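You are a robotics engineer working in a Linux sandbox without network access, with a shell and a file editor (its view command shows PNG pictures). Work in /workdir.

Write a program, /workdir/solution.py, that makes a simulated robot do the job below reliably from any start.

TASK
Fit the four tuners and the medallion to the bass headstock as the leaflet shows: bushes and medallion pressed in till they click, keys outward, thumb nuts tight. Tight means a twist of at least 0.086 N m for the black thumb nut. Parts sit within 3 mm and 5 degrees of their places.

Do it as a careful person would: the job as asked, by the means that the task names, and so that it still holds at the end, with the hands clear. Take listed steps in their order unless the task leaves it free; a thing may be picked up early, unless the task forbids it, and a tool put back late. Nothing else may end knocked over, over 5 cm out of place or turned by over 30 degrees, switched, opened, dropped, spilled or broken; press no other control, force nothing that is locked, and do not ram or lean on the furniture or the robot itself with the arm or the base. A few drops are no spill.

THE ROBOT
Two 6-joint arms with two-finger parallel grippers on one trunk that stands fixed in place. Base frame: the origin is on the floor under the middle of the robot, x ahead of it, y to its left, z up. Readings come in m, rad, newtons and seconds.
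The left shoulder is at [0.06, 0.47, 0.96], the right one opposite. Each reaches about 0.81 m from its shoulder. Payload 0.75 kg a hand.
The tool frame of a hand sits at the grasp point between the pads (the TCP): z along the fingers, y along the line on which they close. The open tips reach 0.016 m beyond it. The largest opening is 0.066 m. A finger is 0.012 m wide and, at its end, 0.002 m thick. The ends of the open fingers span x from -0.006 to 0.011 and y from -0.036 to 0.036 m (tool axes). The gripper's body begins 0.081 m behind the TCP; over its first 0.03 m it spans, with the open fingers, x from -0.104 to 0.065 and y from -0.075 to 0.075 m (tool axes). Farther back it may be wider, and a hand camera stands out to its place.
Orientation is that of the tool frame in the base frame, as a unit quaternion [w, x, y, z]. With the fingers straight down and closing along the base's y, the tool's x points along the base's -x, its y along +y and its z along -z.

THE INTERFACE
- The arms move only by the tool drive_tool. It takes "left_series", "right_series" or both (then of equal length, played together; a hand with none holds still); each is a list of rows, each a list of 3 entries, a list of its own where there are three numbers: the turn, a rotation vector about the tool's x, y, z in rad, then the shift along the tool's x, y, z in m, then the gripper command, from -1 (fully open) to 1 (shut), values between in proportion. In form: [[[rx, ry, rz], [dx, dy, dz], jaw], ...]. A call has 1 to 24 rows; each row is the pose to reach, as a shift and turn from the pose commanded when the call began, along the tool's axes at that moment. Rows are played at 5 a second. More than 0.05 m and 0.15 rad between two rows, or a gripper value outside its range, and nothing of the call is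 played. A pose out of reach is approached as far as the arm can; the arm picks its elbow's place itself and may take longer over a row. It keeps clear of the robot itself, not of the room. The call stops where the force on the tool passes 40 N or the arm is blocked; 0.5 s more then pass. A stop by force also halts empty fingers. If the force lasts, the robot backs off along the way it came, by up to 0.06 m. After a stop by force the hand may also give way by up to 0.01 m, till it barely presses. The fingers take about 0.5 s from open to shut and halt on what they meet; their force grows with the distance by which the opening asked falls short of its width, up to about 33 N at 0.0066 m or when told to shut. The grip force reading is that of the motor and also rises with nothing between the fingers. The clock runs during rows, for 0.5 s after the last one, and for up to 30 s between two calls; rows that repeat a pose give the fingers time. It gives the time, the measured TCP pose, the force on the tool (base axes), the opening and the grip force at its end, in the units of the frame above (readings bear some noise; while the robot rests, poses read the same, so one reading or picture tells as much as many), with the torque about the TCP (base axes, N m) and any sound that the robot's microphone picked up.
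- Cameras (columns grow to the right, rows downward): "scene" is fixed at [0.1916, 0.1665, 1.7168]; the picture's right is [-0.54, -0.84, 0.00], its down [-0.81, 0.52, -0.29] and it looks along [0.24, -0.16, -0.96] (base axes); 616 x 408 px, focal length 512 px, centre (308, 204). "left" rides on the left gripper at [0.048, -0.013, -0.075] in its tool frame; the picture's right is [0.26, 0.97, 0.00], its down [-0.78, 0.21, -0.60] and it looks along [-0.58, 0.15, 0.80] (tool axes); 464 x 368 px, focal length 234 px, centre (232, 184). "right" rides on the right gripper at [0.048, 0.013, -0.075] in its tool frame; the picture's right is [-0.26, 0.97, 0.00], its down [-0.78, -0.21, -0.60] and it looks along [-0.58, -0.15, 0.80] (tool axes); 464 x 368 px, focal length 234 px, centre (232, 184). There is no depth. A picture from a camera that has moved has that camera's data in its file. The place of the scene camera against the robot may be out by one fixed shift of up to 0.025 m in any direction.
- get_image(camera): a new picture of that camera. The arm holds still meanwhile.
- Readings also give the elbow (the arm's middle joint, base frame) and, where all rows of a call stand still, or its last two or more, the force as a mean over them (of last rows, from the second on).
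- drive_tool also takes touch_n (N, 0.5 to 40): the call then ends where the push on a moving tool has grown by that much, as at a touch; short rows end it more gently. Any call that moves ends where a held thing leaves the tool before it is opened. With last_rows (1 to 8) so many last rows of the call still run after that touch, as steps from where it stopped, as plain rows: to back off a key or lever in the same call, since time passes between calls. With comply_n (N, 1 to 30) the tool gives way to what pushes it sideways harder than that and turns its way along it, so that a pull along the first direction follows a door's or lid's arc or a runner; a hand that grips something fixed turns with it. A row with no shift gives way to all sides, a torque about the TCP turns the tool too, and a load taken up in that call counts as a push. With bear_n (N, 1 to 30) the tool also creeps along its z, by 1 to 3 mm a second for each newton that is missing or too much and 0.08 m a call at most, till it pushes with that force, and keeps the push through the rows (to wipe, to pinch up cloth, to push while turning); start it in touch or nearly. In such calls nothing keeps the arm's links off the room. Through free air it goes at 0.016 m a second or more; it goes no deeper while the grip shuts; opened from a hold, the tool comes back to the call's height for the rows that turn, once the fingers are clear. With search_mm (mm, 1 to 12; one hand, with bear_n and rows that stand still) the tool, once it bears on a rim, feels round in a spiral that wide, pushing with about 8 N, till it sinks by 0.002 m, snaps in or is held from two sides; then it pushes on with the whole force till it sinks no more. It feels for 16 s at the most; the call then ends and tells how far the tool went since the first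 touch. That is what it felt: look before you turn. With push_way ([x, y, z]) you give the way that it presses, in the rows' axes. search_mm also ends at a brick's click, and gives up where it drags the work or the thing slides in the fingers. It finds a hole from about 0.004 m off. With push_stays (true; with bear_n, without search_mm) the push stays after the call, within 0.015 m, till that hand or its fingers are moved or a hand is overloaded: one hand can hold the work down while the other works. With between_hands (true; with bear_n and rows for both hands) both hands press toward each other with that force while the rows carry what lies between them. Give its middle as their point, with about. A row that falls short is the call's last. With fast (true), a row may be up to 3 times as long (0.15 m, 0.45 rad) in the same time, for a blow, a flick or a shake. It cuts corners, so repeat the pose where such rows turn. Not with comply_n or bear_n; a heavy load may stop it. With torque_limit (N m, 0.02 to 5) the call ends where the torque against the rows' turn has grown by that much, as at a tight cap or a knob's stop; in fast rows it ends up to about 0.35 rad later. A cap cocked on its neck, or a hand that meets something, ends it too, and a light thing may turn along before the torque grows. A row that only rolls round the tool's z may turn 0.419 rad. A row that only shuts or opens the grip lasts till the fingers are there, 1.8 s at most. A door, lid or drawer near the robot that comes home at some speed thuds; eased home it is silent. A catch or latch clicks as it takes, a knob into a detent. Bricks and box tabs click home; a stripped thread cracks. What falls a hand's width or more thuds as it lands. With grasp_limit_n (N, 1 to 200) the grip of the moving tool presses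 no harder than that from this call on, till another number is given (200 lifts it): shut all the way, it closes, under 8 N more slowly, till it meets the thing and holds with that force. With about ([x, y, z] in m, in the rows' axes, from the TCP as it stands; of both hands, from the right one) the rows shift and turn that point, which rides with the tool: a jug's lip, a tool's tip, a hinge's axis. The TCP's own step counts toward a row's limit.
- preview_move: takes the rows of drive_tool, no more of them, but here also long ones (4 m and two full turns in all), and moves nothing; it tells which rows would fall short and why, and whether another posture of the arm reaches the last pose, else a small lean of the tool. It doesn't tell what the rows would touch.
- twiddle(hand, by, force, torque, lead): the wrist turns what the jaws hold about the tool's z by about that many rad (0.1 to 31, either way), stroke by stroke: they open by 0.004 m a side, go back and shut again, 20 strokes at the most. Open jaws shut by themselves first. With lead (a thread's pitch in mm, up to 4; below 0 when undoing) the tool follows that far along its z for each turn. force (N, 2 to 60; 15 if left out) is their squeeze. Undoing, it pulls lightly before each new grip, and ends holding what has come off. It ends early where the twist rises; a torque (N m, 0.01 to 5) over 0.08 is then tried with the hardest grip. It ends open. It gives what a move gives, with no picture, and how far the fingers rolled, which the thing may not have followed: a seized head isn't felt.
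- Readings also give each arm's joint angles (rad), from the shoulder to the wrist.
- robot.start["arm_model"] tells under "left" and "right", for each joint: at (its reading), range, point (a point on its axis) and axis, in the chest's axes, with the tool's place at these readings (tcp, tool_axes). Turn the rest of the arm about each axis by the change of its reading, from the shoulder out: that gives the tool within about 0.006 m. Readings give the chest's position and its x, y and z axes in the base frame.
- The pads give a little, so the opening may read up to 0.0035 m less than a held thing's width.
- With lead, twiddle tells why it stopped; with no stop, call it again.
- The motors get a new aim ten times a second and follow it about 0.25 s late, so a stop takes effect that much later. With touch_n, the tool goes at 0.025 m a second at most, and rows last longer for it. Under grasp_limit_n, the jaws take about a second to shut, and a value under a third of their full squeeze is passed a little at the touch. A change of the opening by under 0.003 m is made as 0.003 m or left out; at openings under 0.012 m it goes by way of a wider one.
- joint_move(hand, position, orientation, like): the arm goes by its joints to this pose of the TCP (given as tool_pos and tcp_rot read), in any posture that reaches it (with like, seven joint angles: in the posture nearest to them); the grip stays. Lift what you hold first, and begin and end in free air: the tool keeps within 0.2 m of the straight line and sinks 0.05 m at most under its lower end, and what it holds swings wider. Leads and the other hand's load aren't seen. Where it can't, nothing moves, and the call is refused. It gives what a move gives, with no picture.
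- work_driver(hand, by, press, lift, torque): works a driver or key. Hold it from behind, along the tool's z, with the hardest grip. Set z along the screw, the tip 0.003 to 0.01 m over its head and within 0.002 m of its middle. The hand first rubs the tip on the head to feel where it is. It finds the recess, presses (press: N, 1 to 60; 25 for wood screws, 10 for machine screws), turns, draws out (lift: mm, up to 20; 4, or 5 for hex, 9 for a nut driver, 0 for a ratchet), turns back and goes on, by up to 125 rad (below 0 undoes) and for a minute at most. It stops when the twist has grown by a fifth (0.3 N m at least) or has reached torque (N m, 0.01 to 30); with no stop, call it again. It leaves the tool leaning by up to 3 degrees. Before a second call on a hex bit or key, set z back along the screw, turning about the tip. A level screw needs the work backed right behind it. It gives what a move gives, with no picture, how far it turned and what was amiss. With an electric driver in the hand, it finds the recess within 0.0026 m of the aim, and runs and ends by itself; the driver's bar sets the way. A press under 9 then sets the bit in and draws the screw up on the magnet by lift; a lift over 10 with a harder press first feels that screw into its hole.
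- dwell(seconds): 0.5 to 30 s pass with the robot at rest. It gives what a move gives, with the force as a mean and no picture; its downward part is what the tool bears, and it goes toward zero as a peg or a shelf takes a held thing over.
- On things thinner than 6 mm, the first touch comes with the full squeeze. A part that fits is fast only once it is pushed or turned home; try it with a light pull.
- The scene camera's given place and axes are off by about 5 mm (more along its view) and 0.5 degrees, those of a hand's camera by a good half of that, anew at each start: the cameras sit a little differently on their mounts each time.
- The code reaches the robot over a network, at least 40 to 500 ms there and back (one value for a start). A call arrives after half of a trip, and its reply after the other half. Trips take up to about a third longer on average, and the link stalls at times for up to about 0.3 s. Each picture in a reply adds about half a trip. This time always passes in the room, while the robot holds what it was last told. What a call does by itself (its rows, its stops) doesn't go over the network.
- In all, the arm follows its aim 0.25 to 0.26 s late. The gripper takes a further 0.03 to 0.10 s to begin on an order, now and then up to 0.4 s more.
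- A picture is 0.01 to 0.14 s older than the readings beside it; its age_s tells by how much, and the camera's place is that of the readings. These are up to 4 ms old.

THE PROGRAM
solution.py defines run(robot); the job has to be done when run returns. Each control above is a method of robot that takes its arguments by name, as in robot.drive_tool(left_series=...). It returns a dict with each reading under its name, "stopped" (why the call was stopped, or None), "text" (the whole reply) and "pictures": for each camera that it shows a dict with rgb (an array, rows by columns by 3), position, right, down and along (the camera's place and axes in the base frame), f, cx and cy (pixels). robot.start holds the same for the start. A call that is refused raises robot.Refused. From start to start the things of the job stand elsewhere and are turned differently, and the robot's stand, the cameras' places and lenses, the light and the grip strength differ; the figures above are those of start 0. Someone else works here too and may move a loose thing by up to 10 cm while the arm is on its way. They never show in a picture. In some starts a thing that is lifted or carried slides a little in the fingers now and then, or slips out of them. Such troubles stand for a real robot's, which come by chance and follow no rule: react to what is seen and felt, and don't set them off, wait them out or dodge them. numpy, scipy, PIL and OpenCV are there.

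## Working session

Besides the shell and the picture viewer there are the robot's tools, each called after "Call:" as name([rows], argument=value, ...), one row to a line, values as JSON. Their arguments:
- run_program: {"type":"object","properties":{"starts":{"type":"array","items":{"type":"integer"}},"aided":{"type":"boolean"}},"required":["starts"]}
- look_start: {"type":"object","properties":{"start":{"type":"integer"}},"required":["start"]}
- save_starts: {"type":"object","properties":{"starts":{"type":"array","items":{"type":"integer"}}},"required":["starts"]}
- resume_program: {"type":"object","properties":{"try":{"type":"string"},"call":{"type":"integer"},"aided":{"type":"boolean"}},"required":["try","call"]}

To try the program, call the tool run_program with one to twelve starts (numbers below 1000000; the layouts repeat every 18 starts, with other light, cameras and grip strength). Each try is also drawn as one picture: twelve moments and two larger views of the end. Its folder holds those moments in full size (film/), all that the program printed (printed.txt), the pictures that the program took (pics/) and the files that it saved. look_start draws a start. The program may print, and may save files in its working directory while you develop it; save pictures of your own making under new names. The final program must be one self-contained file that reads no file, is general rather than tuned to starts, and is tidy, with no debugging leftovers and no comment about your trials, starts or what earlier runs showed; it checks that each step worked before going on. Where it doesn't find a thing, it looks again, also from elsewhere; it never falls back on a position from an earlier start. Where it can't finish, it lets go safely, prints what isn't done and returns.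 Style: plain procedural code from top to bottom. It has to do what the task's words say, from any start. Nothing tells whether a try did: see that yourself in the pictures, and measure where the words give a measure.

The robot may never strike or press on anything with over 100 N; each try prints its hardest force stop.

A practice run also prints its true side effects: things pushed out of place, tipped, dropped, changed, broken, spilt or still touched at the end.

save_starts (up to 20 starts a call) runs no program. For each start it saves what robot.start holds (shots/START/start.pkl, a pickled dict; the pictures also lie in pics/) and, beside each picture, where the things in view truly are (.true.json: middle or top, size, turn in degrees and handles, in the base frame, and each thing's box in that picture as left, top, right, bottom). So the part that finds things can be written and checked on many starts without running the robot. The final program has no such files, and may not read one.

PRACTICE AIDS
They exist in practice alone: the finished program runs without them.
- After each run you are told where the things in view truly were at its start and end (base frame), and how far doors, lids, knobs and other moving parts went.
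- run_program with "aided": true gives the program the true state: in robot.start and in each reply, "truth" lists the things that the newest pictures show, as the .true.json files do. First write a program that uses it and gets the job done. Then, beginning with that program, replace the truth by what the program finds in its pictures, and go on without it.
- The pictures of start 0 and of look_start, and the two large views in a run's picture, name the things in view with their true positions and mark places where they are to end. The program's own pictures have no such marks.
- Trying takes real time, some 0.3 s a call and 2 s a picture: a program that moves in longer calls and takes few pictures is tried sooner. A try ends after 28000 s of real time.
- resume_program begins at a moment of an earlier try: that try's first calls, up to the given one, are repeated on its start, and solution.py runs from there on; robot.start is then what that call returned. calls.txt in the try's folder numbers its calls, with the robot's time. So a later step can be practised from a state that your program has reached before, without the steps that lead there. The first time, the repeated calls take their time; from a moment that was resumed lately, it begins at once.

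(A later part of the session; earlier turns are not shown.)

Call:
run_program(starts=[0,1,3,4,5,6,7,8], aided=true)

```text
start 0: the program crashed; ended at 1619 s after 1031 calls; force stops 0; side effects: none; picture: runs/037_start0/film.png
truly, at the start (base frame, m): tuner plate middle [0.455, 0.162, 0.746], turned -78.0 degrees; geared string post middle [0.441, -0.069, 0.769], turned -90.0 degrees; tuner plate middle [0.424, 0.283, 0.746], turned -104.0 degrees; geared string post middle [0.441, -0.123, 0.769], turned -90.0 degrees; tuner plate middle [0.574, 0.18, 0.746], turned -75.0 degrees; geared string post middle [0.441, -0.177, 0.769], turned -90.0 degrees; tuner plate middle [0.565, 0.317, 0.746], turned -90.0 degrees; geared string post middle [0.441, -0.231, 0.769], turned -90.0 degrees; brass bush middle [0.361, 0.18, 0.757], turned -90.0 degrees; black thumb nut middle [0.361, -0.07, 0.766], turned -90.0 degrees; brass bush middle [0.371, 0.113, 0.757], turned -92.0 degrees; black thumb nut middle [0.361, -0.12, 0.766], turned -90.0 degrees; brass bush middle [0.35, 0.067, 0.757], turned -94.0 degrees; black thumb nut middle [0.361, -0.17, 0.766], turned -90.0 degrees; brass bush middle [0.361, 0.03, 0.757], turned -90.0 degrees; black thumb nut middle [0.361, -0.22, 0.766], turned -90.0 degrees
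truly, at the end (base frame, m): tuner plate middle [0.578, 0.016, 0.79], turned 88.0 degrees; geared string post middle [0.512, 0.108, 0.772], turned -69.0 degrees; tuner plate middle [0.578, 0.087, 0.79], turned 90.0 degrees; geared string post middle [0.441, -0.123, 0.769], turned -90.0 degrees; tuner plate middle [0.488, 0.038, 0.79], turned -91.0 degrees; geared string post middle [0.441, -0.177, 0.769], turned -90.0 degrees; tuner plate middle [0.488, 0.108, 0.79], turned -90.0 degrees; geared string post middle [0.441, -0.231, 0.769], turned -90.0 degrees; black thumb nut middle [0.554, 0.111, 0.796], turned -59.0 degrees; brass bush middle [0.554, 0.088, 0.78], turned -76.0 degrees; black thumb nut middle [0.512, 0.085, 0.796], turned -62.0 degrees; brass bush middle [0.512, 0.038, 0.78], turned -83.0 degrees; black thumb nut middle [0.554, 0.041, 0.796], turned -72.0 degrees; brass bush middle [0.554, 0.018, 0.78], turned -80.0 degrees; round blue medallion middle [0.361, -0.02, 0.757], turned -90.0 degrees; tuner leaflet middle [0.738, 0.042, 0.873], turned -88.0 degrees
Traceback (most recent call last):
  File "solution.py", line 1337, in run
    fit(kind, seat)
    ~~~^^^^^^^^^^^^
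  File "solution.py", line 1255, in fit
    persist(put_plate if kind == "plate" else put_round, kind, seat)
    ~~~~~~~^^^^^^^^^^^^^^^^^^^^^^^^^^^^^^^^^^^^^^^^^^^^^^^^^^^^^^^^^
  File "solution.py", line 1245, in persist
    return step(*arguments)
  File "solution.py", line 1220, in put_round
    hand, held = fetch(kind, seat)
                 ~~~~~^^^^^^^^^^^^
  File "solution.py", line 911, in fetch
    hand, pose = next_part(kind, seat)
                 ~~~~~~~~~^^^^^^^^^^^^
  File "solution.py", line 829, in next_part
    shot = look_at(hand, spot_on(pose, 20), 0.17) if kind == "plate" else look_at(hand, start, 0.15)
                                                                          ~~~~~~~^^^^^^^^^^^^^^^^^^^
  File "solution.py", line 615, in look_at
    swing(hand, target - axes @ point, axes, gap=FULL_GAP)
    ~~~~~^^^^^^^^^^^^^^^^^^^^^^^^^^^^^^^^^^^^^^^^^^^^^^^^^
  File "solution.py", line 206, in swing
    follow(hand, path, 0.044, 0.15, **options)
    ~~~~~~^^^^^^^^^^^^^^^^^^^^^^^^^^^^^^^^^^^^
  File "solution.py", line 189, in follow
    stopped = play(hand, aims + [aims[-1], steer(hand, stations[-1])], **options)
  File "solution.py", line 1287, in play
    q0 = true_joints(hand); a0 = aim(hand); r = _play(hand, aims, gap, **o)
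                                                ~~~~~^^^^^^^^^^^^^^^^^^^^^^
  File "solution.py", line 176, in play
    reset_aim(hand)
    ~~~~~~~~~^^^^^^
  File "solution.py", line 149, in reset_aim
    note(state["robot"].joint_move(hand=hand, position=place.tolist(), orientation=orientation.tolist()))
         ~~~~~~~~~~~~~~~~~~~~~~~~~^^^^^^^^^^^^^^^^^^^^^^^^^^^^^^^^^^^^^^^^^^^^^^^^^^^^^^^^^^^^^^^^^^^^^^
  File "solution.py", line 1272, in call
    r = getattr(s.robot, name)(**k); s.n += 1
Refused: it found no way there; nothing moved

start 1: the program crashed; ended at 1965 s after 1256 calls; force stops 1, the hardest at 40 N; side effects: none; picture: runs/037_start1/film.png
truly, at the start (base frame, m): tuner plate middle [0.461, 0.142, 0.746], turned -88.0 degrees; geared string post middle [0.441, -0.069, 0.769], turned -90.0 degrees; tuner plate middle [0.433, 0.295, 0.746], turned -68.0 degrees; geared string post middle [0.441, -0.123, 0.769], turned -90.0 degrees; tuner plate middle [0.568, 0.176, 0.746], turned -80.0 degrees; geared string post middle [0.441, -0.177, 0.769], turned -90.0 degrees; tuner plate middle [0.571, 0.329, 0.746], turned -76.0 degrees; geared string post middle [0.441, -0.231, 0.769], turned -90.0 degrees; brass bush middle [0.361, 0.18, 0.757], turned -91.0 degrees; black thumb nut middle [0.361, -0.07, 0.766], turned -90.0 degrees; brass bush middle [0.361, 0.13, 0.757], turned -90.0 degrees; black thumb nut middle [0.361, -0.12, 0.766], turned -90.0 degrees; brass bush middle [0.35, 0.097, 0.757], turned -88.0 degrees; black thumb nut middle [0.361, -0.17, 0.766], turned -90.0 degrees; brass bush middle [0.361, 0.03, 0.757], turned -90.0 degrees; black thumb nut middle [0.361, -0.22, 0.766], turned -90.0 degrees
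truly, at the end (base frame, m): tuner plate middle [0.578, 0.018, 0.79], turned 89.0 degrees; geared string post middle [0.512, 0.108, 0.772], turned -73.0 degrees; tuner plate middle [0.578, 0.088, 0.79], turned 90.0 degrees; geared string post middle [0.441, -0.123, 0.769], turned -90.0 degrees; tuner plate middle [0.488, 0.039, 0.79], turned -90.0 degrees; geared string post middle [0.441, -0.177, 0.769], turned -90.0 degrees; tuner plate middle [0.488, 0.109, 0.79], turned -90.0 degrees; geared string post middle [0.441, -0.231, 0.769], turned -90.0 degrees; black thumb nut middle [0.554, 0.111, 0.796], turned -74.0 degrees; brass bush middle [0.554, 0.088, 0.78], turned -79.0 degrees; black thumb nut middle [0.512, 0.085, 0.796], turned -60.0 degrees; brass bush middle [0.512, 0.038, 0.78], turned -80.0 degrees; black thumb nut middle [0.554, 0.041, 0.796], turned -55.0 degrees; brass bush middle [0.554, 0.018, 0.78], turned -68.0 degrees; black thumb nut middle [0.512, 0.015, 0.796], turned -80.0 degrees; round blue medallion middle [0.361, -0.02, 0.757], turned -90.0 degrees
Traceback (most recent call last):
  File "solution.py", line 1337, in run
    fit(kind, seat)
    ~~~^^^^^^^^^^^^
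  File "solution.py", line 1255, in fit
    persist(put_plate if kind == "plate" else put_round, kind, seat)
    ~~~~~~~^^^^^^^^^^^^^^^^^^^^^^^^^^^^^^^^^^^^^^^^^^^^^^^^^^^^^^^^^
  File "solution.py", line 1245, in persist
    return step(*arguments)
  File "solution.py", line 1220, in put_round
    hand, held = fetch(kind, seat)
                 ~~~~~^^^^^^^^^^^^
  File "solution.py", line 911, in fetch
    hand, pose = next_part(kind, seat)
                 ~~~~~~~~~^^^^^^^^^^^^
  File "solution.py", line 821, in next_part
    survey({kind: count}, start)
    ~~~~~~^^^^^^^^^^^^^^^^^^^^^^
  File "solution.py", line 799, in survey
    shot = look_at(HANDS[int(target[1] < 0)], target, distance)
  File "solution.py", line 607, in look_at
    call_in(hand)
    ~~~~~~~^^^^^^
  File "solution.py", line 629, in call_in
    park(state["at work"])
    ~~~~^^^^^^^^^^^^^^^^^^
  File "solution.py", line 622, in park
    swing(hand, place, flipped(hand, place, 10 * DEG))
    ~~~~~^^^^^^^^^^^^^^^^^^^^^^^^^^^^^^^^^^^^^^^^^^^^^
  File "solution.py", line 206, in swing
    follow(hand, path, 0.044, 0.15, **options)
    ~~~~~~^^^^^^^^^^^^^^^^^^^^^^^^^^^^^^^^^^^^
  File "solution.py", line 189, in follow
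    stopped = play(hand, aims + [aims[-1], steer(hand, stations[-1])], **options)
  File "solution.py", line 1287, in play
    q0 = true_joints(hand); a0 = aim(hand); r = _play(hand, aims, gap, **o)
                                                ~~~~~^^^^^^^^^^^^^^^^^^^^^^
  File "solution.py", line 176, in play
    reset_aim(hand)
    ~~~~~~~~~^^^^^^
  File "solution.py", line 149, in reset_aim
    note(state["robot"].joint_move(hand=hand, position=place.tolist(), orientation=orientation.tolist()))
         ~~~~~~~~~~~~~~~~~~~~~~~~~^^^^^^^^^^^^^^^^^^^^^^^^^^^^^^^^^^^^^^^^^^^^^^^^^^^^^^^^^^^^^^^^^^^^^^
  File "solution.py", line 1272, in call
    r = getattr(s.robot, name)(**k); s.n += 1
Refused: it found no way there; nothing moved

start 3: the program ran to its end; ended at 2016 s after 923 calls; force stops 1, the hardest at 40 N; side effects: none; picture: runs/037_start3/film.png
truly, at the start (base frame, m): tuner plate middle [0.456, 0.178, 0.746], turned -79.0 degrees; geared string post middle [0.441, -0.069, 0.769], turned -90.0 degrees; tuner plate middle [0.464, 0.287, 0.746], turned -81.0 degrees; geared string post middle [0.441, -0.123, 0.769], turned -90.0 degrees; tuner plate middle [0.58, 0.207, 0.746], turned -89.0 degrees; geared string post middle [0.441, -0.177, 0.769], turned -90.0 degrees; tuner plate middle [0.685, 0.312, 0.746], turned -72.0 degrees; geared string post middle [0.441, -0.231, 0.769], turned -90.0 degrees; brass bush middle [0.354, 0.195, 0.757], turned -90.0 degrees; black thumb nut middle [0.361, -0.07, 0.766], turned -90.0 degrees; brass bush middle [0.358, 0.155, 0.757], turned -105.0 degrees; black thumb nut middle [0.361, -0.12, 0.766], turned -90.0 degrees; brass bush middle [0.363, 0.112, 0.757], turned -89.0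 degrees; black thumb nut middle [0.361, -0.17, 0.766], turned -90.0 degrees; brass bush middle [0.355, 0.048, 0.757], turned -86.0 degrees; black thumb nut middle [0.361, -0.22, 0.766], turned -90.0 degrees
truly, at the end (base frame, m): tuner plate middle [0.578, 0.018, 0.79], turned 90.0 degrees; geared string post middle [0.441, -0.069, 0.769], turned -90.0 degrees; tuner plate middle [0.578, 0.088, 0.79], turned 91.0 degrees; geared string post middle [0.441, -0.123, 0.769], turned -90.0 degrees; tuner plate middle [0.487, 0.109, 0.79], turned -90.0 degrees; geared string post middle [0.441, -0.177, 0.769], turned -90.0 degrees; tuner plate middle [0.685, 0.312, 0.746], turned -72.0 degrees; geared string post middle [0.441, -0.231, 0.769], turned -90.0 degrees; black thumb nut middle [0.361, -0.07, 0.766], turned -90.0 degrees; black thumb nut middle [0.361, -0.12, 0.766], turned -90.0 degrees; black thumb nut middle [0.361, -0.17, 0.766], turned -90.0 degrees; black thumb nut middle [0.361, -0.22, 0.766], turned -90.0 degrees; round blue medallion middle [0.361, -0.02, 0.757], turned -90.0 degrees; red jumper middle [0.461, 0.484, 0.748], turned -78.0 degrees; black wound coil middle [0.527, 0.478, 0.746], turned -94.0 degrees; cream wound coil middle [0.587, 0.478, 0.746], turned -87.0 degrees
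GAVE UP no loose plate is to be seen

start 4: the program ran to its end; ended at 1947 s after 1206 calls; force stops 1, the hardest at 40 N; side effects: none; picture: runs/037_start4/film.png
truly, at the start (base frame, m): tuner plate middle [0.46, 0.17, 0.746], turned -61.0 degrees; geared string post middle [0.441, -0.069, 0.769], turned -90.0 degrees; tuner plate middle [0.473, 0.305, 0.746], turned -94.0 degrees; geared string post middle [0.441, -0.123, 0.769], turned -90.0 degrees; tuner plate middle [0.576, 0.202, 0.746], turned -76.0 degrees; geared string post middle [0.441, -0.177, 0.769], turned -90.0 degrees; tuner plate middle [0.614, 0.349, 0.746], turned -57.0 degrees; geared string post middle [0.441, -0.231, 0.769], turned -90.0 degrees; brass bush middle [0.349, 0.189, 0.757], turned -89.0 degrees; black thumb nut middle [0.361, -0.07, 0.766], turned -90.0 degrees; brass bush middle [0.361, 0.13, 0.757], turned -90.0 degrees; black thumb nut middle [0.361, -0.12, 0.766], turned -90.0 degrees; brass bush middle [0.365, 0.096, 0.757], turned -93.0 degrees; black thumb nut middle [0.361, -0.17, 0.766], turned -90.0 degrees; brass bush middle [0.361, 0.03, 0.757], turned -90.0 degrees; black thumb nut middle [0.361, -0.22, 0.766], turned -90.0 degrees
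truly, at the end (base frame, m): tuner plate middle [0.578, 0.017, 0.79], turned 90.0 degrees; geared string post middle [0.512, 0.108, 0.772], turned -76.0 degrees; tuner plate middle [0.579, 0.088, 0.79], turned 91.0 degrees; geared string post middle [0.554, 0.088, 0.772], turned -67.0 degrees; tuner plate middle [0.487, 0.039, 0.79], turned -90.0 degrees; geared string post middle [0.512, 0.038, 0.772], turned -77.0 degrees; tuner plate middle [0.487, 0.109, 0.79], turned -90.0 degrees; geared string post middle [0.554, 0.018, 0.772], turned -79.0 degrees; black thumb nut middle [0.554, 0.111, 0.796], turned -75.0 degrees; black thumb nut middle [0.512, 0.085, 0.796], turned -77.0 degrees; black thumb nut middle [0.554, 0.041, 0.796], turned -62.0 degrees; black thumb nut middle [0.512, 0.015, 0.796], turned -97.0 degrees; round blue medallion middle [0.533, -0.024, 0.783], turned -103.0 degrees; black wound coil middle [0.527, 0.478, 0.746], turned -94.0 degrees; cream wound coil middle [0.587, 0.478, 0.746], turned -87.0 degrees
DONE

start 5: the program crashed; ended at 1783 s after 1071 calls; force stops 0; side effects: none; picture: runs/037_start5/film.png
truly, at the start (base frame, m): tuner plate middle [0.449, 0.16, 0.746], turned -105.0 degrees; geared string post middle [0.441, -0.069, 0.769], turned -90.0 degrees; tuner plate middle [0.372, 0.328, 0.746], turned -75.0 degrees; geared string post middle [0.441, -0.123, 0.769], turned -90.0 degrees; tuner plate middle [0.568, 0.216, 0.746], turned -83.0 degrees; geared string post middle [0.441, -0.177, 0.769], turned -90.0 degrees; tuner plate middle [0.503, 0.332, 0.746], turned -78.0 degrees; geared string post middle [0.441, -0.231, 0.769], turned -90.0 degrees; brass bush middle [0.361, 0.18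, 0.757], turned -90.0 degrees; black thumb nut middle [0.361, -0.07, 0.766], turned -90.0 degrees; brass bush middle [0.361, 0.13, 0.757], turned -90.0 degrees; black thumb nut middle [0.361, -0.12, 0.766], turned -90.0 degrees; brass bush middle [0.361, 0.08, 0.757], turned -90.0 degrees; black thumb nut middle [0.361, -0.17, 0.766], turned -90.0 degrees; brass bush middle [0.361, 0.03, 0.757], turned -90.0 degrees; black thumb nut middle [0.361, -0.22, 0.766], turned -90.0 degrees
truly, at the end (base frame, m): tuner plate middle [0.488, 0.108, 0.79], turned -90.0 degrees; geared string post middle [0.512, 0.108, 0.772], turned -37.0 degrees; tuner plate middle [0.578, 0.088, 0.79], turned 91.0 degrees; geared string post middle [0.441, -0.123, 0.769], turned -90.0 degrees; tuner plate middle [0.487, 0.038, 0.79], turned -87.0 degrees; geared string post middle [0.441, -0.177, 0.769], turned -90.0 degrees; tuner plate middle [0.578, 0.018, 0.79], turned 90.0 degrees; geared string post middle [0.441, -0.231, 0.769], turned -90.0 degrees; black thumb nut middle [0.554, 0.111, 0.796], turned -60.0 degrees; brass bush middle [0.554, 0.088, 0.78], turned -79.0 degrees; black thumb nut middle [0.512, 0.085, 0.796], turned -75.0 degrees; brass bush middle [0.512, 0.038, 0.78], turned -85.0 degrees; black thumb nut middle [0.554, 0.041, 0.796], turned 79.0 degrees; black thumb nut middle [0.512, 0.015, 0.796], turned -84.0 degrees; round blue medallion middle [0.361, -0.02, 0.757], turned -90.0 degrees; tuner leaflet middle [0.745, -0.027, 0.873], turned -91.0 degrees
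Traceback (most recent call last):
  File "solution.py", line 1337, in run
    fit(kind, seat)
    ~~~^^^^^^^^^^^^
  File "solution.py", line 1255, in fit
    persist(put_plate if kind == "plate" else put_round, kind, seat)
    ~~~~~~~^^^^^^^^^^^^^^^^^^^^^^^^^^^^^^^^^^^^^^^^^^^^^^^^^^^^^^^^^
  File "solution.py", line 1245, in persist
    return step(*arguments)
  File "solution.py", line 1220, in put_round
    hand, held = fetch(kind, seat)
                 ~~~~~^^^^^^^^^^^^
  File "solution.py", line 911, in fetch
    hand, pose = next_part(kind, seat)
                 ~~~~~~~~~^^^^^^^^^^^^
  File "solution.py", line 829, in next_part
    shot = look_at(hand, spot_on(pose, 20), 0.17) if kind == "plate" else look_at(hand, start, 0.15)
                                                                          ~~~~~~~^^^^^^^^^^^^^^^^^^^
  File "solution.py", line 615, in look_at
    swing(hand, target - axes @ point, axes, gap=FULL_GAP)
    ~~~~~^^^^^^^^^^^^^^^^^^^^^^^^^^^^^^^^^^^^^^^^^^^^^^^^^
  File "solution.py", line 206, in swing
    follow(hand, path, 0.044, 0.15, **options)
    ~~~~~~^^^^^^^^^^^^^^^^^^^^^^^^^^^^^^^^^^^^
  File "solution.py", line 189, in follow
    stopped = play(hand, aims + [aims[-1], steer(hand, stations[-1])], **options)
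  File "solution.py", line 1287, in play
    q0 = true_joints(hand); a0 = aim(hand); r = _play(hand, aims, gap, **o)
                                                ~~~~~^^^^^^^^^^^^^^^^^^^^^^
  File "solution.py", line 176, in play
    reset_aim(hand)
    ~~~~~~~~~^^^^^^
  File "solution.py", line 149, in reset_aim
    note(state["robot"].joint_move(hand=hand, position=place.tolist(), orientation=orientation.tolist()))
         ~~~~~~~~~~~~~~~~~~~~~~~~~^^^^^^^^^^^^^^^^^^^^^^^^^^^^^^^^^^^^^^^^^^^^^^^^^^^^^^^^^^^^^^^^^^^^^^
  File "solution.py", line 1272, in call
    r = getattr(s.robot, name)(**k); s.n += 1
Refused: it found no way there; nothing moved

start 6: the program ran to its end; ended at 1075 s after 889 calls; force stops 0; side effects: bt bush1 is still touched; picture: runs/037_start6/film.png
truly, at the start (base frame, m): tuner plate middle [0.462, 0.142, 0.746], turned -95.0 degrees; geared string post middle [0.441, -0.069, 0.769], turned -90.0 degrees; tuner plate middle [0.449, 0.309, 0.746], turned -96.0 degrees; geared string post middle [0.441, -0.123, 0.769], turned -90.0 degrees; tuner plate middle [0.578, 0.178, 0.746], turned -77.0 degrees; geared string post middle [0.441, -0.177, 0.769], turned -90.0 degrees; tuner plate middle [0.561, 0.315, 0.746], turned -62.0 degrees; geared string post middle [0.441, -0.231, 0.769], turned -90.0 degrees; brass bush middle [0.352, 0.163, 0.757], turned -88.0 degrees; black thumb nut middle [0.361, -0.07, 0.766], turned -90.0 degrees; brass bush middle [0.362, 0.129, 0.757], turned -84.0 degrees; black thumb nut middle [0.361, -0.12, 0.766], turned -90.0 degrees; brass bush middle [0.361, 0.08, 0.757], turned -90.0 degrees; black thumb nut middle [0.361, -0.17, 0.766], turned -90.0 degrees; brass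 bush middle [0.361, 0.03, 0.757], turned -90.0 degrees; black thumb nut middle [0.361, -0.22, 0.766], turned -90.0 degrees
truly, at the end (base frame, m): tuner plate middle [0.462, 0.142, 0.746], turned -95.0 degrees; geared string post middle [0.441, -0.069, 0.769], turned -90.0 degrees; geared string post middle [0.441, -0.123, 0.769], turned -90.0 degrees; tuner plate middle [0.578, 0.178, 0.746], turned -77.0 degrees; geared string post middle [0.441, -0.177, 0.769], turned -90.0 degrees; tuner plate middle [0.561, 0.315, 0.746], turned -62.0 degrees; geared string post middle [0.441, -0.231, 0.769], turned -90.0 degrees; brass bush middle [0.512, 0.109, 0.778], turned 1.0 degrees; black thumb nut middle [0.361, -0.07, 0.766], turned -90.0 degrees; brass bush middle [0.513, 0.109, 0.792], turned -89.0 degrees; black thumb nut middle [0.361, -0.12, 0.766], turned -90.0 degrees; brass bush middle [0.361, 0.08, 0.757], turned -90.0 degrees; black thumb nut middle [0.361, -0.17, 0.766], turned -90.0 degrees; brass bush middle [0.361, 0.03, 0.757], turned -90.0 degrees; black thumb nut middle [0.361, -0.22, 0.766], turned -90.0 degrees; round blue medallion middle [0.361, -0.02, 0.757], turned -90.0 degrees
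GAVE UP the bush does not go in

start 7: the program ran to its end; ended at 1600 s after 1201 calls; force stops 0; side effects: bt nut1 is still touched; picture: runs/037_start7/film.png
truly, at the start (base frame, m): tuner plate middle [0.465, 0.181, 0.746], turned -120.0 degrees; geared string post middle [0.441, -0.069, 0.769], turned -90.0 degrees; tuner plate middle [0.446, 0.326, 0.746], turned -121.0 degrees; geared string post middle [0.441, -0.123, 0.769], turned -90.0 degrees; tuner plate middle [0.573, 0.22, 0.746], turned -92.0 degrees; geared string post middle [0.441, -0.177, 0.769], turned -90.0 degrees; tuner plate middle [0.607, 0.351, 0.746], turned -84.0 degrees; geared string post middle [0.441, -0.231, 0.769], turned -90.0 degrees; brass bush middle [0.352, 0.193, 0.757], turned -78.0 degrees; black thumb nut middle [0.361, -0.07, 0.766], turned -90.0 degrees; brass bush middle [0.368, 0.143, 0.757], turned -92.0 degrees; black thumb nut middle [0.361, -0.12, 0.766], turned -90.0 degrees; brass bush middle [0.361, 0.08, 0.757], turned -90.0 degrees; black thumb nut middle [0.361, -0.17, 0.766], turned -90.0 degrees; brass bush middle [0.361, 0.03, 0.757], turned -90.0 degrees; black thumb nut middle [0.361, -0.22, 0.766], turned -90.0 degrees
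truly, at the end (base frame, m): tuner plate middle [0.578, 0.018, 0.79], turned 90.0 degrees; geared string post middle [0.441, -0.069, 0.769], turned -90.0 degrees; tuner plate middle [0.579, 0.088, 0.79], turned 91.0 degrees; geared string post middle [0.441, -0.123, 0.769], turned -90.0 degrees; tuner plate middle [0.488, 0.039, 0.79], turned -90.0 degrees; geared string post middle [0.441, -0.177, 0.769], turned -90.0 degrees; tuner plate middle [0.488, 0.109, 0.79], turned -90.0 degrees; geared string post middle [0.441, -0.231, 0.769], turned -90.0 degrees; black thumb nut middle [0.554, 0.111, 0.801], turned -128.0 degrees; brass bush middle [0.554, 0.088, 0.78], turned -84.0 degrees; black thumb nut middle [0.554, 0.11, 0.82], turned -49.0 degrees; brass bush middle [0.512, 0.038, 0.78], turned -80.0 degrees; black thumb nut middle [0.361, -0.17, 0.766], turned -90.0 degrees; brass bush middle [0.554, 0.018, 0.78], turned -78.0 degrees; black thumb nut middle [0.361, -0.22, 0.766], turned -90.0 degrees; round blue medallion middle [0.361, -0.02, 0.757], turned -90.0 degrees
GAVE UP the nut does not go in

start 8: the program ran to its end; ended at 1562 s after 1228 calls; force stops 0; side effects: bt nut1 is still touched; picture: runs/037_start8/film.png
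truly, at the start (base frame, m): tuner plate middle [0.454, 0.121, 0.746], turned -86.0 degrees; geared string post middle [0.441, -0.069, 0.769], turned -90.0 degrees; tuner plate middle [0.47, 0.325, 0.746], turned -85.0 degrees; geared string post middle [0.441, -0.123, 0.769], turned -90.0 degrees; tuner plate middle [0.569, 0.184, 0.746], turned -78.0 degrees; geared string post middle [0.441, -0.177, 0.769], turned -90.0 degrees; tuner plate middle [0.58, 0.338, 0.746], turned -94.0 degrees; geared string post middle [0.441, -0.231, 0.769], turned -90.0 degrees; brass bush middle [0.361, 0.18, 0.757], turned -90.0 degrees; black thumb nut middle [0.361, -0.07, 0.766], turned -90.0 degrees; brass bush middle [0.36, 0.115, 0.757], turned -75.0 degrees; black thumb nut middle [0.361, -0.12, 0.766], turned -90.0 degrees; brass bush middle [0.361, 0.08, 0.757], turned -90.0 degrees; black thumb nut middle [0.361, -0.17, 0.766], turned -90.0 degrees; brass bush middle [0.355, 0.015, 0.757], turned -95.0 degrees; black thumb nut middle [0.361, -0.22, 0.766], turned -90.0 degrees
truly, at the end (base frame, m): tuner plate middle [0.578, 0.017, 0.79], turned 90.0 degrees; geared string post middle [0.441, -0.069, 0.769], turned -90.0 degrees; tuner plate middle [0.578, 0.088, 0.79], turned 90.0 degrees; geared string post middle [0.441, -0.123, 0.769], turned -90.0 degrees; tuner plate middle [0.488, 0.039, 0.79], turned -90.0 degrees; geared string post middle [0.441, -0.177, 0.769], turned -90.0 degrees; tuner plate middle [0.488, 0.108, 0.79], turned -90.0 degrees; geared string post middle [0.441, -0.231, 0.769], turned -90.0 degrees; brass bush middle [0.512, 0.108, 0.78], turned -89.0 degrees; black thumb nut middle [0.554, 0.111, 0.801], turned -62.0 degrees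; brass bush middle [0.554, 0.088, 0.78], turned -66.0 degrees; black thumb nut middle [0.554, 0.11, 0.821], turned -52.0 degrees; brass bush middle [0.512, 0.038, 0.78], turned -83.0 degrees; black thumb nut middle [0.361, -0.17, 0.766], turned -90.0 degrees; brass bush middle [0.554, 0.018, 0.78], turned -74.0 degrees; black thumb nut middle [0.361, -0.22, 0.766], turned -90.0 degrees
GAVE UP the nut does not go in
```

```bash
cd /workdir; ls; wc -l src/*; cat build.sh; cat dev/full.py; cat dev/d.py
```

```text
build.sh
dev
pics
runs
shots
solution.py
src
start0
v
   99 src/a_kin.py
  149 src/b_move.py
  200 src/c_see.py
  137 src/d_cal.py
  151 src/e_survey.py
  220 src/f_skill.py
   25 src/g_bush.py
  112 src/h_plate.py
   76 src/i_nut.py
   36 src/j_post.py
   57 src/m_job.py
   64 src/z_dev.py
 1326 total
#!/bin/bash
cd /workdir; cat src/[a-y]_*.py src/z_dev.py > dev/lib.py; cp dev/lib.py solution.py; cat >> solution.py
def run(robot):
    begin(robot)
    try:
        for hand in HANDS:
            reset_aim(hand); park(hand)
        find_headstock(); TAG[0] = 'survey'
        survey({kind: len(seats) for kind, seats in SEATS.items()}, SHOULDER['right'])
        for kind in SEATS:
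            for seat in SEATS[kind]:
                checkpoint(kind); TAG[0] = kind
                fit(kind, seat)
        TAG[0] = 'end'; look_at('left', spot_on(state['head']), 0.22); park('left'); dbg('DONE'); print('DONE')
    except RuntimeError as e: dbg('GAVE UP', e); print('GAVE UP', e)
    finally: save()
import sys,re,glob
a=sys.argv[1].split(':');lo=int(sys.argv[2]) if sys.argv[2:] else 0;hi=int(sys.argv[3]) if sys.argv[3:] else 1e9
last=None;out=[]
for l in open(f'/workdir/runs/{int(a[0]):03d}_start{a[1]}/dbg.txt'):
    l=re.sub(r'\s+',' ',l).replace('[ ','[').replace(' ]',']').replace('; the commanded pose is now the measured one','').replace('-0. ','0 ').replace('-0.]','0]').replace('. ',' ').replace('.]',']').replace(' 0 0 0 0]',']').replace('truth ','').strip()
    w=l.split()
    if not lo<=int(w[0])<=hi or w[2]=='regrip': continue
    k=w[2]
    if k=='peck': t=re.search(r'\[.*?\]',l).group(0).strip('[]').split()[2]
    elif k=='twist': t=w[3][1:]+'/'+w[4][1:]
    elif k=='turned': t=w[3]
    elif k=='press': t=w[3]+re.search(r'\[.*?\]',l).group(0)
    elif k=='peek' and last=='turned': k='turned';t='(z%s t%s y%s)'%(w[5][3:-1],w[7],w[9]) if w[3:] else ''
    elif k=='STOP' and 'torque grew' in l: k='turned';t='STOP'
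    else: out.append(l);last=None;continue
    if k==last: out[-1]+=' '+t
    else: out.append(f'{w[0]} {w[1]} {k} {t}')
    last=k
print('\n'.join(out))
```

```bash
cd /workdir; cat src/a_kin.py src/b_move.py
```

```text
"""Fits the bushes, tuner plates, thumb nuts, string posts and the medallion to the bass headstock."""
import cv2
import numpy as np
from scipy.interpolate import CubicSpline
from scipy.spatial.transform import Rotation

MM = 0.001
DEG = np.pi / 180
UP = np.array([0.0, 0.0, 1.0])
HANDS = ("left", "right")

# ---------------------------------------------------------------- the arms

SHOULDER = {"left": np.array([0.06, 0.47, 0.96]), "right": np.array([0.06, -0.47, 0.96])}
SIDE = {"left": 1, "right": -1}
JOINT_SIGNS = {"left": np.array([-1, 1, 1, -1, 1, -1]), "right": np.ones(6)}
UPPER_ARM = np.array([0.0595, 0.0, 0.3])
FOREARM = 0.3
HAND_LENGTH = 0.1997
REACH = 0.592
EASY_REACH = 0.57
STIFFNESS = np.array([300, 230, 200, 60, 70, 20])
FULL_GAP = 0.066
FLIP = 165 * DEG

state = {}


def rot_y(angle):
    c, s = np.cos(angle), np.sin(angle)
    return np.array([[c, 0, s], [0, 1, 0], [-s, 0, c]])


def rot_z(angle):
    c, s = np.cos(angle), np.sin(angle)
    return np.array([[c, -s, 0], [s, c, 0], [0, 0, 1]])


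def rot(vector):
    return cv2.Rodrigues(np.array(vector, float))[0]


def rotvec(matrix):
    return Rotation.from_matrix(matrix).as_rotvec()


def norm(vector):
    return np.linalg.norm(vector, axis=-1)


def wrap(angle):
    return (angle + np.pi) % (2 * np.pi) - np.pi


def chain(hand, q):
    """The TCP's place and axes at the joint angles q, and its Jacobian."""
    frames = [rot_z(q[0])]
    for turn, angle in zip((rot_y, rot_y, rot_z, rot_y, rot_z), q[1:]):
        frames.append(frames[-1] @ turn(angle))
    elbow = SHOULDER[hand] + frames[1] @ UPPER_ARM
    wrist = elbow + frames[2][:, 2] * FOREARM
    place = wrist + frames[5][:, 2] * HAND_LENGTH
    axes = np.array([frame[:, k] for frame, k in zip(frames, (2, 1, 1, 2, 1, 2))])
    pivots = np.array([SHOULDER[hand], SHOULDER[hand], elbow, wrist, wrist, wrist])
    return place, frames[5], np.vstack([np.cross(axes, place - pivots).T, axes.T])


def forward(hand, q):
    return chain(hand, q)[:2]


def wrist_of(hand, place, axes):
    return place - axes[:, 2] * HAND_LENGTH - SHOULDER[hand]


def inverse(hand, place, axes):
    wrist = wrist_of(hand, place, axes)
    upper, crank = norm(UPPER_ARM), np.arctan2(UPPER_ARM[0], UPPER_ARM[2])
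    bend = np.arccos(np.clip((wrist @ wrist - upper**2 - FOREARM**2) / (2 * upper * FOREARM), -1, 1))
    waist = np.arctan2(wrist[1], wrist[0])
    lift = (np.arctan2(norm(wrist[:2]), wrist[2]) - crank
            - np.arctan2(FOREARM * np.sin(bend), upper + FOREARM * np.cos(bend)))
    m = (rot_z(waist) @ rot_y(lift + bend + crank)).T @ axes
    return np.array([waist, lift, bend + crank, np.arctan2(m[1, 2], m[0, 2]),
                     np.arccos(np.clip(m[2, 2], -1, 1)), np.arctan2(m[2, 1], -m[2, 0])])


def bearing(hand, place):
    return np.arctan2(place[1] - SHOULDER[hand][1], place[0] - SHOULDER[hand][0])


def attitude(heading, lean, roll):
    """Tool axes: fingers down, leaning by lean toward heading, rolled about themselves."""
    return rot_z(heading) @ rot_y(np.pi - lean) @ rot_z(roll)


def flipped(hand, place, lean):
    """The working attitude: leaning outward with the camera outermost, where it looks straight down."""
    return attitude(bearing(hand, place) - SIDE[hand] * 16 * DEG, lean, np.pi)


# ---------------------------------------------------------------- moving

def note(reply):
    state["reading"] = reply
    state["clicks"] += any(sound in str(reply.get("heard")) for sound in ("snap", "click"))


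def reading(hand, name):
    return np.array(state["reading"][f"{hand}_{name}"])


def read_joints(hand):
    """The joint angles, refined by the finer reading of the TCP's pose."""
    q = np.delete(reading(hand, "joint angles"), 2) * JOINT_SIGNS[hand]
    place, axes, jacobian = chain(hand, q)
    read_axes = Rotation.from_quat(np.roll(reading(hand, "tcp_rot"), -1)).as_matrix()
    miss = np.r_[reading(hand, "tool_pos") - place, rotvec(read_axes @ axes.T)]
    weighted = jacobian.T * np.repeat([100, 1], 3)
    return q + np.linalg.solve(weighted @ jacobian + np.eye(6), weighted @ miss)


def true_joints(hand):
    return read_joints(hand) + state["errors"][hand][:6]


def tool(hand):
    """Where the TCP truly is."""
    return forward(hand, true_joints(hand))


def aim(hand):
    """The true joint angles that the arm was last told to take."""
    return inverse(hand, *state["told"][hand]) + state["errors"][hand][:6]


def steer(hand, q, way=0.0, force=np.zeros(3)):
    """The aim that brings the soft joints to q, each coming the given way, while the TCP pushes with force."""
    load = 21.7 * (rot_y(q[1]) @ UPPER_ARM)[0] + 12.9 * FOREARM * np.sin(q[1] + q[2])
    sag = np.array([0, 2.43 * load, 10, 0, -1, 0]) * 1e-3 + state["drift"][hand]
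    friction = np.array([2.2, 4.3 + 1.28 * abs(load), 6.5, 2, 2, 1]) * 1e-3
    return q - sag + friction * np.clip(way / 1e-3, -1, 1) + force @ chain(hand, q)[2][:3] / STIFFNESS


def reset_aim(hand):
    """Tells the arm to stay where it is, so that its aim is known again."""
    place, axes = state["told"][hand] = forward(hand, steer(hand, read_joints(hand)))
    orientation = np.roll(Rotation.from_matrix(axes).as_quat(), 1)
    note(state["robot"].joint_move(hand=hand, position=place.tolist(), orientation=orientation.tolist()))


def stride(hand, a, b, pace):
    """How many rows it takes from one set of joint angles to another."""
    if np.allclose(a[:5], b[:5]):
        return abs(a[5] - b[5]) / 0.4
    (start, frame), (place, axes) = forward(hand, a), forward(hand, b)
    return max(norm(place - start) / pace, norm(rotvec(frame.T @ axes)) / 0.14)


def play(hand, aims, gap=None, **options):
    """Drives the arm through a list of aims; tells why it stopped, if it did."""
    if gap is not None:
        state["gap"][hand] = gap
    jaw = float(np.clip(1 - 2 * state["gap"][hand] / FULL_GAP, -1, 1))
    poses = []
    for a, b in zip([aim(hand)] + aims, aims):
        count = int(stride(hand, a, b, 0.047)) + 1
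        poses += [forward(hand, q - state["errors"][hand][:6]) for q in np.linspace(a, b, count + 1)[1:]]
    for first in range(0, len(poses), 24):
        (start, frame), batch = state["told"][hand], poses[first:first + 24]
        rows = [[rotvec(frame.T @ axes).tolist(), (frame.T @ (place - start)).tolist(), jaw] for place, axes in batch]
        note(state["robot"].drive_tool(**{f"{hand}_series": rows}, **options))
        state["told"][hand] = batch[-1]
        stopped = state["reading"]["stopped"]
        if stopped:
            reset_aim(hand)
            return stopped
    return None


def follow(hand, path, pace, learning=0.0, **options):
    """Follows path, which gives true joint angles for 0 to 1, in rows no longer than pace, and rests at its end.

    In free air, the share learning of what the joints miss goes into later aims.
    """
    count = int(4.2 * max(stride(hand, path(s), path(s + 0.25), pace) for s in (0, 0.25, 0.5, 0.75))) + 1
    stations = [path(s) for s in np.linspace(0, 1, count + 1)]
    aims = [steer(hand, b, (b - a) * count) for a, b in zip(stations, stations[1:])]
    stopped = play(hand, aims + [aims[-1], steer(hand, stations[-1])], **options)
    if stopped:
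        raise RuntimeError(stopped)
    state["drift"][hand] += learning * np.clip(true_joints(hand) - stations[-1], -0.006, 0.006)


def swing(hand, place, axes, **options):
    """Goes to a pose by the joints, without dipping on the way."""
    start, goal = true_joints(hand), inverse(hand, place, axes)
    height = forward(hand, start)[0][2]

    def path(s):
        q = start + (goal - start) * s
        here, _, jacobian = chain(hand, q)
        q[1] += max(height + (place[2] - height) * s - here[2], 0) / jacobian[2, 1]
        return q

    follow(hand, path, 0.044, 0.15, **options)


def where(hand, point):
    """Where a point of the tool is."""
    place, axes = tool(hand)
    return place + axes @ point


def slide(hand, point, place, axes=None, pace=0.012, **options):
    """Takes a point of the tool to a place in a straight line, while the tool turns to axes."""
    here, now = where(hand, point), tool(hand)[1]
    turn = np.zeros(3) if axes is None else rotvec(axes @ now.T)

    def path(s):
        frame = rot(turn * s) @ now
        return inverse(hand, here + (place - here) * s - frame @ point, frame)

    follow(hand, path, pace, **options)


def nudge(hand, point, shift, turn=0.0, **options):
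    """Shifts a point of the tool a little by the shoulder and the wrist alone, which step the finest."""
    q = true_joints(hand)
    _, axes, jacobian = chain(hand, q)
    moves = jacobian[:3] + np.cross(jacobian[3:].T, axes @ point).T
    change, used = np.zeros(6), [1, 3, 4, 5]
    change[used] = np.linalg.solve(np.vstack([moves, jacobian[5]])[:, used], np.r_[shift, turn])
    follow(hand, lambda s: q + change * s, 0.004, **options)


def settle(hand, point, place, within, height, tries=8):
    """Nudges a point of the tool till it is about within a distance of a place and a height of its level."""
    for leeway in np.linspace(1, 1.7, tries):
        miss = place - where(hand, point)
        if norm(miss[:2]) < within * leeway and abs(miss[2]) < height * leeway:
            break
        nudge(hand, point, miss, learning=0.25)


def set_gap(hand, gap, **options):
    play(hand, [aim(hand)], gap, **options)
    return float(reading(hand, "finger_gap"))
```

```bash
cd /workdir; cat src/c_see.py
```

```text
# ---------------------------------------------------------------- shapes
# A shape is a list of edge points, each with its outward normal, its tangent and the colour
# in which the inside exceeds the outside. A thing's pose is a 4 x 4 matrix.

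BRIGHT = np.array([0.4, 0.5, 0.1])
DARK = -BRIGHT
BLUISH = np.array([-0.6, 0.0, 1.0])
ANY = np.zeros(3)


def curve(points, tangents, z, tint):
    """A level outline in mm, running anticlockwise round its inside."""
    tangents = np.c_[tangents / norm(tangents)[:, None], np.zeros(len(points))]
    points = np.c_[points, np.full(len(points), z)] * MM
    return np.stack([points, np.cross(tangents, UP), tangents, np.tile(tint, (len(points), 1))], 1)


def ring(radius, tint, centre=(0, 0), z=0, count=32):
    angles = np.arange(count) * 2 * np.pi / count
    spokes = np.c_[np.cos(angles), np.sin(angles)]
    return curve(centre + spokes * radius, spokes[:, ::-1] * [-1, 1] * radius, z, tint)


def line(a, b, tint, z=0, count=12):
    return curve(np.linspace(a, b, count), np.tile(np.subtract(b, a), (count, 1)), z, tint)


def smooth_outline(points, tint, z=0):
    lengths = np.r_[0, np.cumsum(norm(np.diff(points, axis=0)))]
    spline, along = CubicSpline(lengths, points), np.arange(2, lengths[-1] - 2, 3)
    return curve(spline(along), spline(along, 1), z, tint)


def pose_at(place, axes=np.eye(3)):
    return np.block([[axes, np.reshape(place, (3, 1))], [np.zeros(3), 1]])


def posed(shape, pose):
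    result = shape.copy()
    result[:, :3] = shape[:, :3] @ pose[:3, :3].T
    result[:, 0] += pose[:3, 3]
    return result


def spot_on(pose, x=0, y=0, z=0):
    """The place of a thing's point, given in mm along its own axes."""
    return pose[:3] @ [x * MM, y * MM, z * MM, 1]


def turn_of(pose):
    return np.arctan2(pose[1, 0], pose[0, 0])


def tilt_of(pose):
    return np.arccos(np.clip(pose[2, 2], -1, 1))


def moved(pose, step):
    """A pose shifted by the first three numbers and turned about its origin by the last three."""
    return pose_at(spot_on(pose) + step[:3], rot(step[3:]) @ pose[:3, :3])


HOLES = np.array([[21, 25], [21, -45], [-21, 45], [-21, -25]])
HOLE_RADIUS = 8.85
MEDALLION_HOLE = np.array([0, -87])
HEAD_OUTLINE = smooth_outline([
    (-21, -104.2), (-22.7, -93.9), (-26.5, -86.5), (-33.8, -80.1), (-38.7, -72.5), (-41.1, -62.5), (-41.9, -50),
    (-42.4, -25), (-42.6, 0), (-42.6, 30), (-42.9, 50), (-43, 60), (-42.3, 68.8), (-39.7, 76.2), (-34.5, 80.8),
    (-26.3, 82.5), (-15.1, 80.7), (-3.7, 80.2), (6.2, 81.8), (16.2, 83.6), (27.5, 82.4), (34.4, 79.8), (39.6, 74.9),
    (42.1, 68.7), (43.1, 60), (42.9, 50), (42.6, 30), (42.6, 0), (42.6, -25), (42.3, -50), (41.6, -62.5),
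    (38.9, -72.8), (33.2, -81), (26.4, -87), (22.6, -94), (20.9, -104.2)], BRIGHT)
BARE_HEAD = np.concatenate([HEAD_OUTLINE, ring(2.8, DARK, MEDALLION_HOLE, count=12)]
                           + [ring(HOLE_RADIUS, DARK, hole) for hole in HOLES])

STUD_OFFSET = 23.05
STUD_HEIGHT = 14
WORM = (0, -16.5, 6.5)
KEY_EDGE = np.array([(35.0, 4), (38, 9.6), (42.5, 14.6), (49, 16.5), (56, 13.6), (60.8, 7.3)])
PLATE = np.concatenate([
    line((15, -10), (15, 28), ANY, count=16), line((11, 32), (-11, 32), ANY), line((-15, 28), (-15, -10), ANY, count=16),
    ring(9.2, ANY), ring(2.65, ANY, (0, STUD_OFFSET), count=12),
    smooth_outline(np.r_[KEY_EDGE * [1, -1], [(62.3, 0)], KEY_EDGE[::-1]] + WORM[:2], ANY, 7.5)])

FINGER_EDGES = [((8.8, 3.38, 13.18), (14.98, 16.34, -16.9), 20),
                ((-2.61, 0.39, 11.63), (-24.25, 6.45, -46.97), 28),
                ((5.8, 0.04, 15.9), (1.26, 0.03, 15.7), 4)]
FINGER_BODIES = [[(8.2, 0, 16), (8.2, 2.2, 16), (-1.2, 0, 16), (-28, 7.5, -57), (20, 5.4, -38), (19.5, 25.8, -39),
                  (20, 34, -57), (20, 7, -57)],
                 [(x, y, z) for y in (6, 24.5) for x, z in ((20, -37), (26, -42), (29.6, -47.5), (29.5, -53), (15, -75))]]


def finger_shape(gap):
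    rows = []
    for side in (1, -1):
        for a, b, count in FINGER_EDGES:
            for point in np.linspace(a, b, count):
                rows.append([(point + [0, gap / 2 / MM, 0]) * MM, point - [3, 4, -15], np.subtract(b, a), DARK]
                            * np.array([[1, side, 1]] * 3 + [[1, 1, 1]]))
    rows = np.array(rows)
    rows[:, 1:3] /= norm(rows[:, 1:3])[..., None]
    return rows


# ---------------------------------------------------------------- pictures

def mount(hand):
    """The place and axes of a hand's camera in the tool frame."""
    errors = state["errors"][hand]
    along = np.array([-0.5766, 0.1545 * SIDE[hand], 0.8023])
    right = np.cross(along, UP) / norm(along[:2])
    return ([0.048, -0.0128 * SIDE[hand], -0.075] + errors[6:9],
            rot(errors[9:]) @ np.array([right, np.cross(along, right), along]).T)


def take(hand):
    picture = state["robot"].get_image(camera=hand)["pictures"][hand]
    return {"hand": hand, "q": read_joints(hand), "gap": float(reading(hand, "finger_gap")), "slack": np.zeros(6),
            "rgb": cv2.GaussianBlur(np.asarray(picture["rgb"], np.float32), (0, 0), 0.7),
            "f": picture["f"], "centre": np.array([picture["cx"], picture["cy"]]) - 0.5}


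def shot_chain(shot):
    return chain(shot["hand"], shot["q"] + state["errors"][shot["hand"]][:6] + shot["slack"])


def camera(shot):
    place, axes, _ = shot_chain(shot)
    offset, turn = mount(shot["hand"])
    return place + axes @ offset, axes @ turn


def project(shot, eye, points):
    seen = (points - eye[0]) @ eye[1]
    return seen[..., :2] / np.maximum(seen[..., 2:], 0.004) * shot["f"] + shot["centre"]


def on_level(shot, pixels, z):
    """Where the rays through some pixels meet the height z."""
    origin, axes = camera(shot)
    rays = np.c_[(pixels - shot["centre"]) / shot["f"], np.ones(len(pixels))] @ axes.T
    return origin + rays * (z - origin[2]) / np.minimum(rays[:, 2:], -0.05)


def sample(image, pixels, how=cv2.INTER_LINEAR):
    return cv2.remap(image, pixels.astype(np.float32), None, how)


def clear_view(shot):
    """A mask of the pixels that the fingers leave free."""
    free = np.ones(shot["rgb"].shape[:2], np.uint8)
    for side in (1, -1):
        for body in FINGER_BODIES:
            corners = (np.array(body) * MM + [0, shot["gap"] / 2, 0]) * [1, side, 1]
            pixels = project(shot, mount(shot["hand"]), corners)
            cv2.fillConvexPoly(free, cv2.convexHull(pixels.round().astype(np.int32)), 0)
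    return cv2.erode(free, np.ones((5, 5), np.uint8), borderValue=0)


def outline_pixels(shot, eye, shape):
    """A shape's points in a picture, with their outward normals there."""
    pixels = project(shot, eye, shape[:, 0])
    across = (project(shot, eye, shape[:, 0] + shape[:, 2] * 1e-4) - pixels)[:, ::-1] * [1, -1]
    outward = project(shot, eye, shape[:, 0] + shape[:, 1] * 1e-4) - pixels
    return pixels, across * (np.sign(np.sum(across * outward, 1)) / (norm(across) + 1e-12))[:, None]


def trace(shot, eye, shape, reach, free):
    """Seeks each point's edge within reach pixels: gives the points found, their pixels and their normals."""
    pixels, normals = outline_pixels(shot, eye, shape)
    steps = np.arange(-reach - 1, reach + 1.01, 0.25)
    grid = pixels[:, None] + normals[:, None] * steps[:, None]
    colours = sample(shot["rgb"], grid, cv2.INTER_CUBIC)
    drop = colours[:, :-6] - colours[:, 6:]
    tints = shape[:, 3]
    strength = np.where(tints.any(1)[:, None], np.einsum("nsc,nc->ns", drop, tints), norm(drop) * 0.6)
    peak = strength[:, 1:-1].argmax(1) + 1
    before, best, after = (strength[np.arange(len(peak)), peak + k] for k in (-1, 0, 1))
    shift = steps[peak + 3] + 0.125 * (before - after) / np.minimum(before - 2 * best + after, -1e-9)
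    found = (best >= before) & (best >= after) & (best > 6) & sample(free, grid, cv2.INTER_NEAREST).all(1)
    return found, (pixels + normals * shift[:, None])[found], normals[found]


def misfit(shot, eye, points, pixels, normals):
    """How far points lie off their edges, in pixels, and how that grows as they shift."""
    seen = (points - eye[0]) @ eye[1]
    slope = np.c_[normals, -np.sum(normals * seen[:, :2], 1) / seen[:, 2]] * shot["f"] / seen[:, 2:]
    return np.sum((project(shot, eye, points) - pixels) * normals, 1), slope @ eye[1].T


def about(origin, points, slope):
    """How the misfit grows as the points shift together and turn about origin."""
    return np.c_[slope, np.cross(points - origin, slope)]


def trust(miss):
    """Weights that leave stray edges out of a fit."""
    scale = max(0.3, 2 * np.median(abs(miss))) if len(miss) else 1
    return 4 / (1 + (miss / scale)**2)
```

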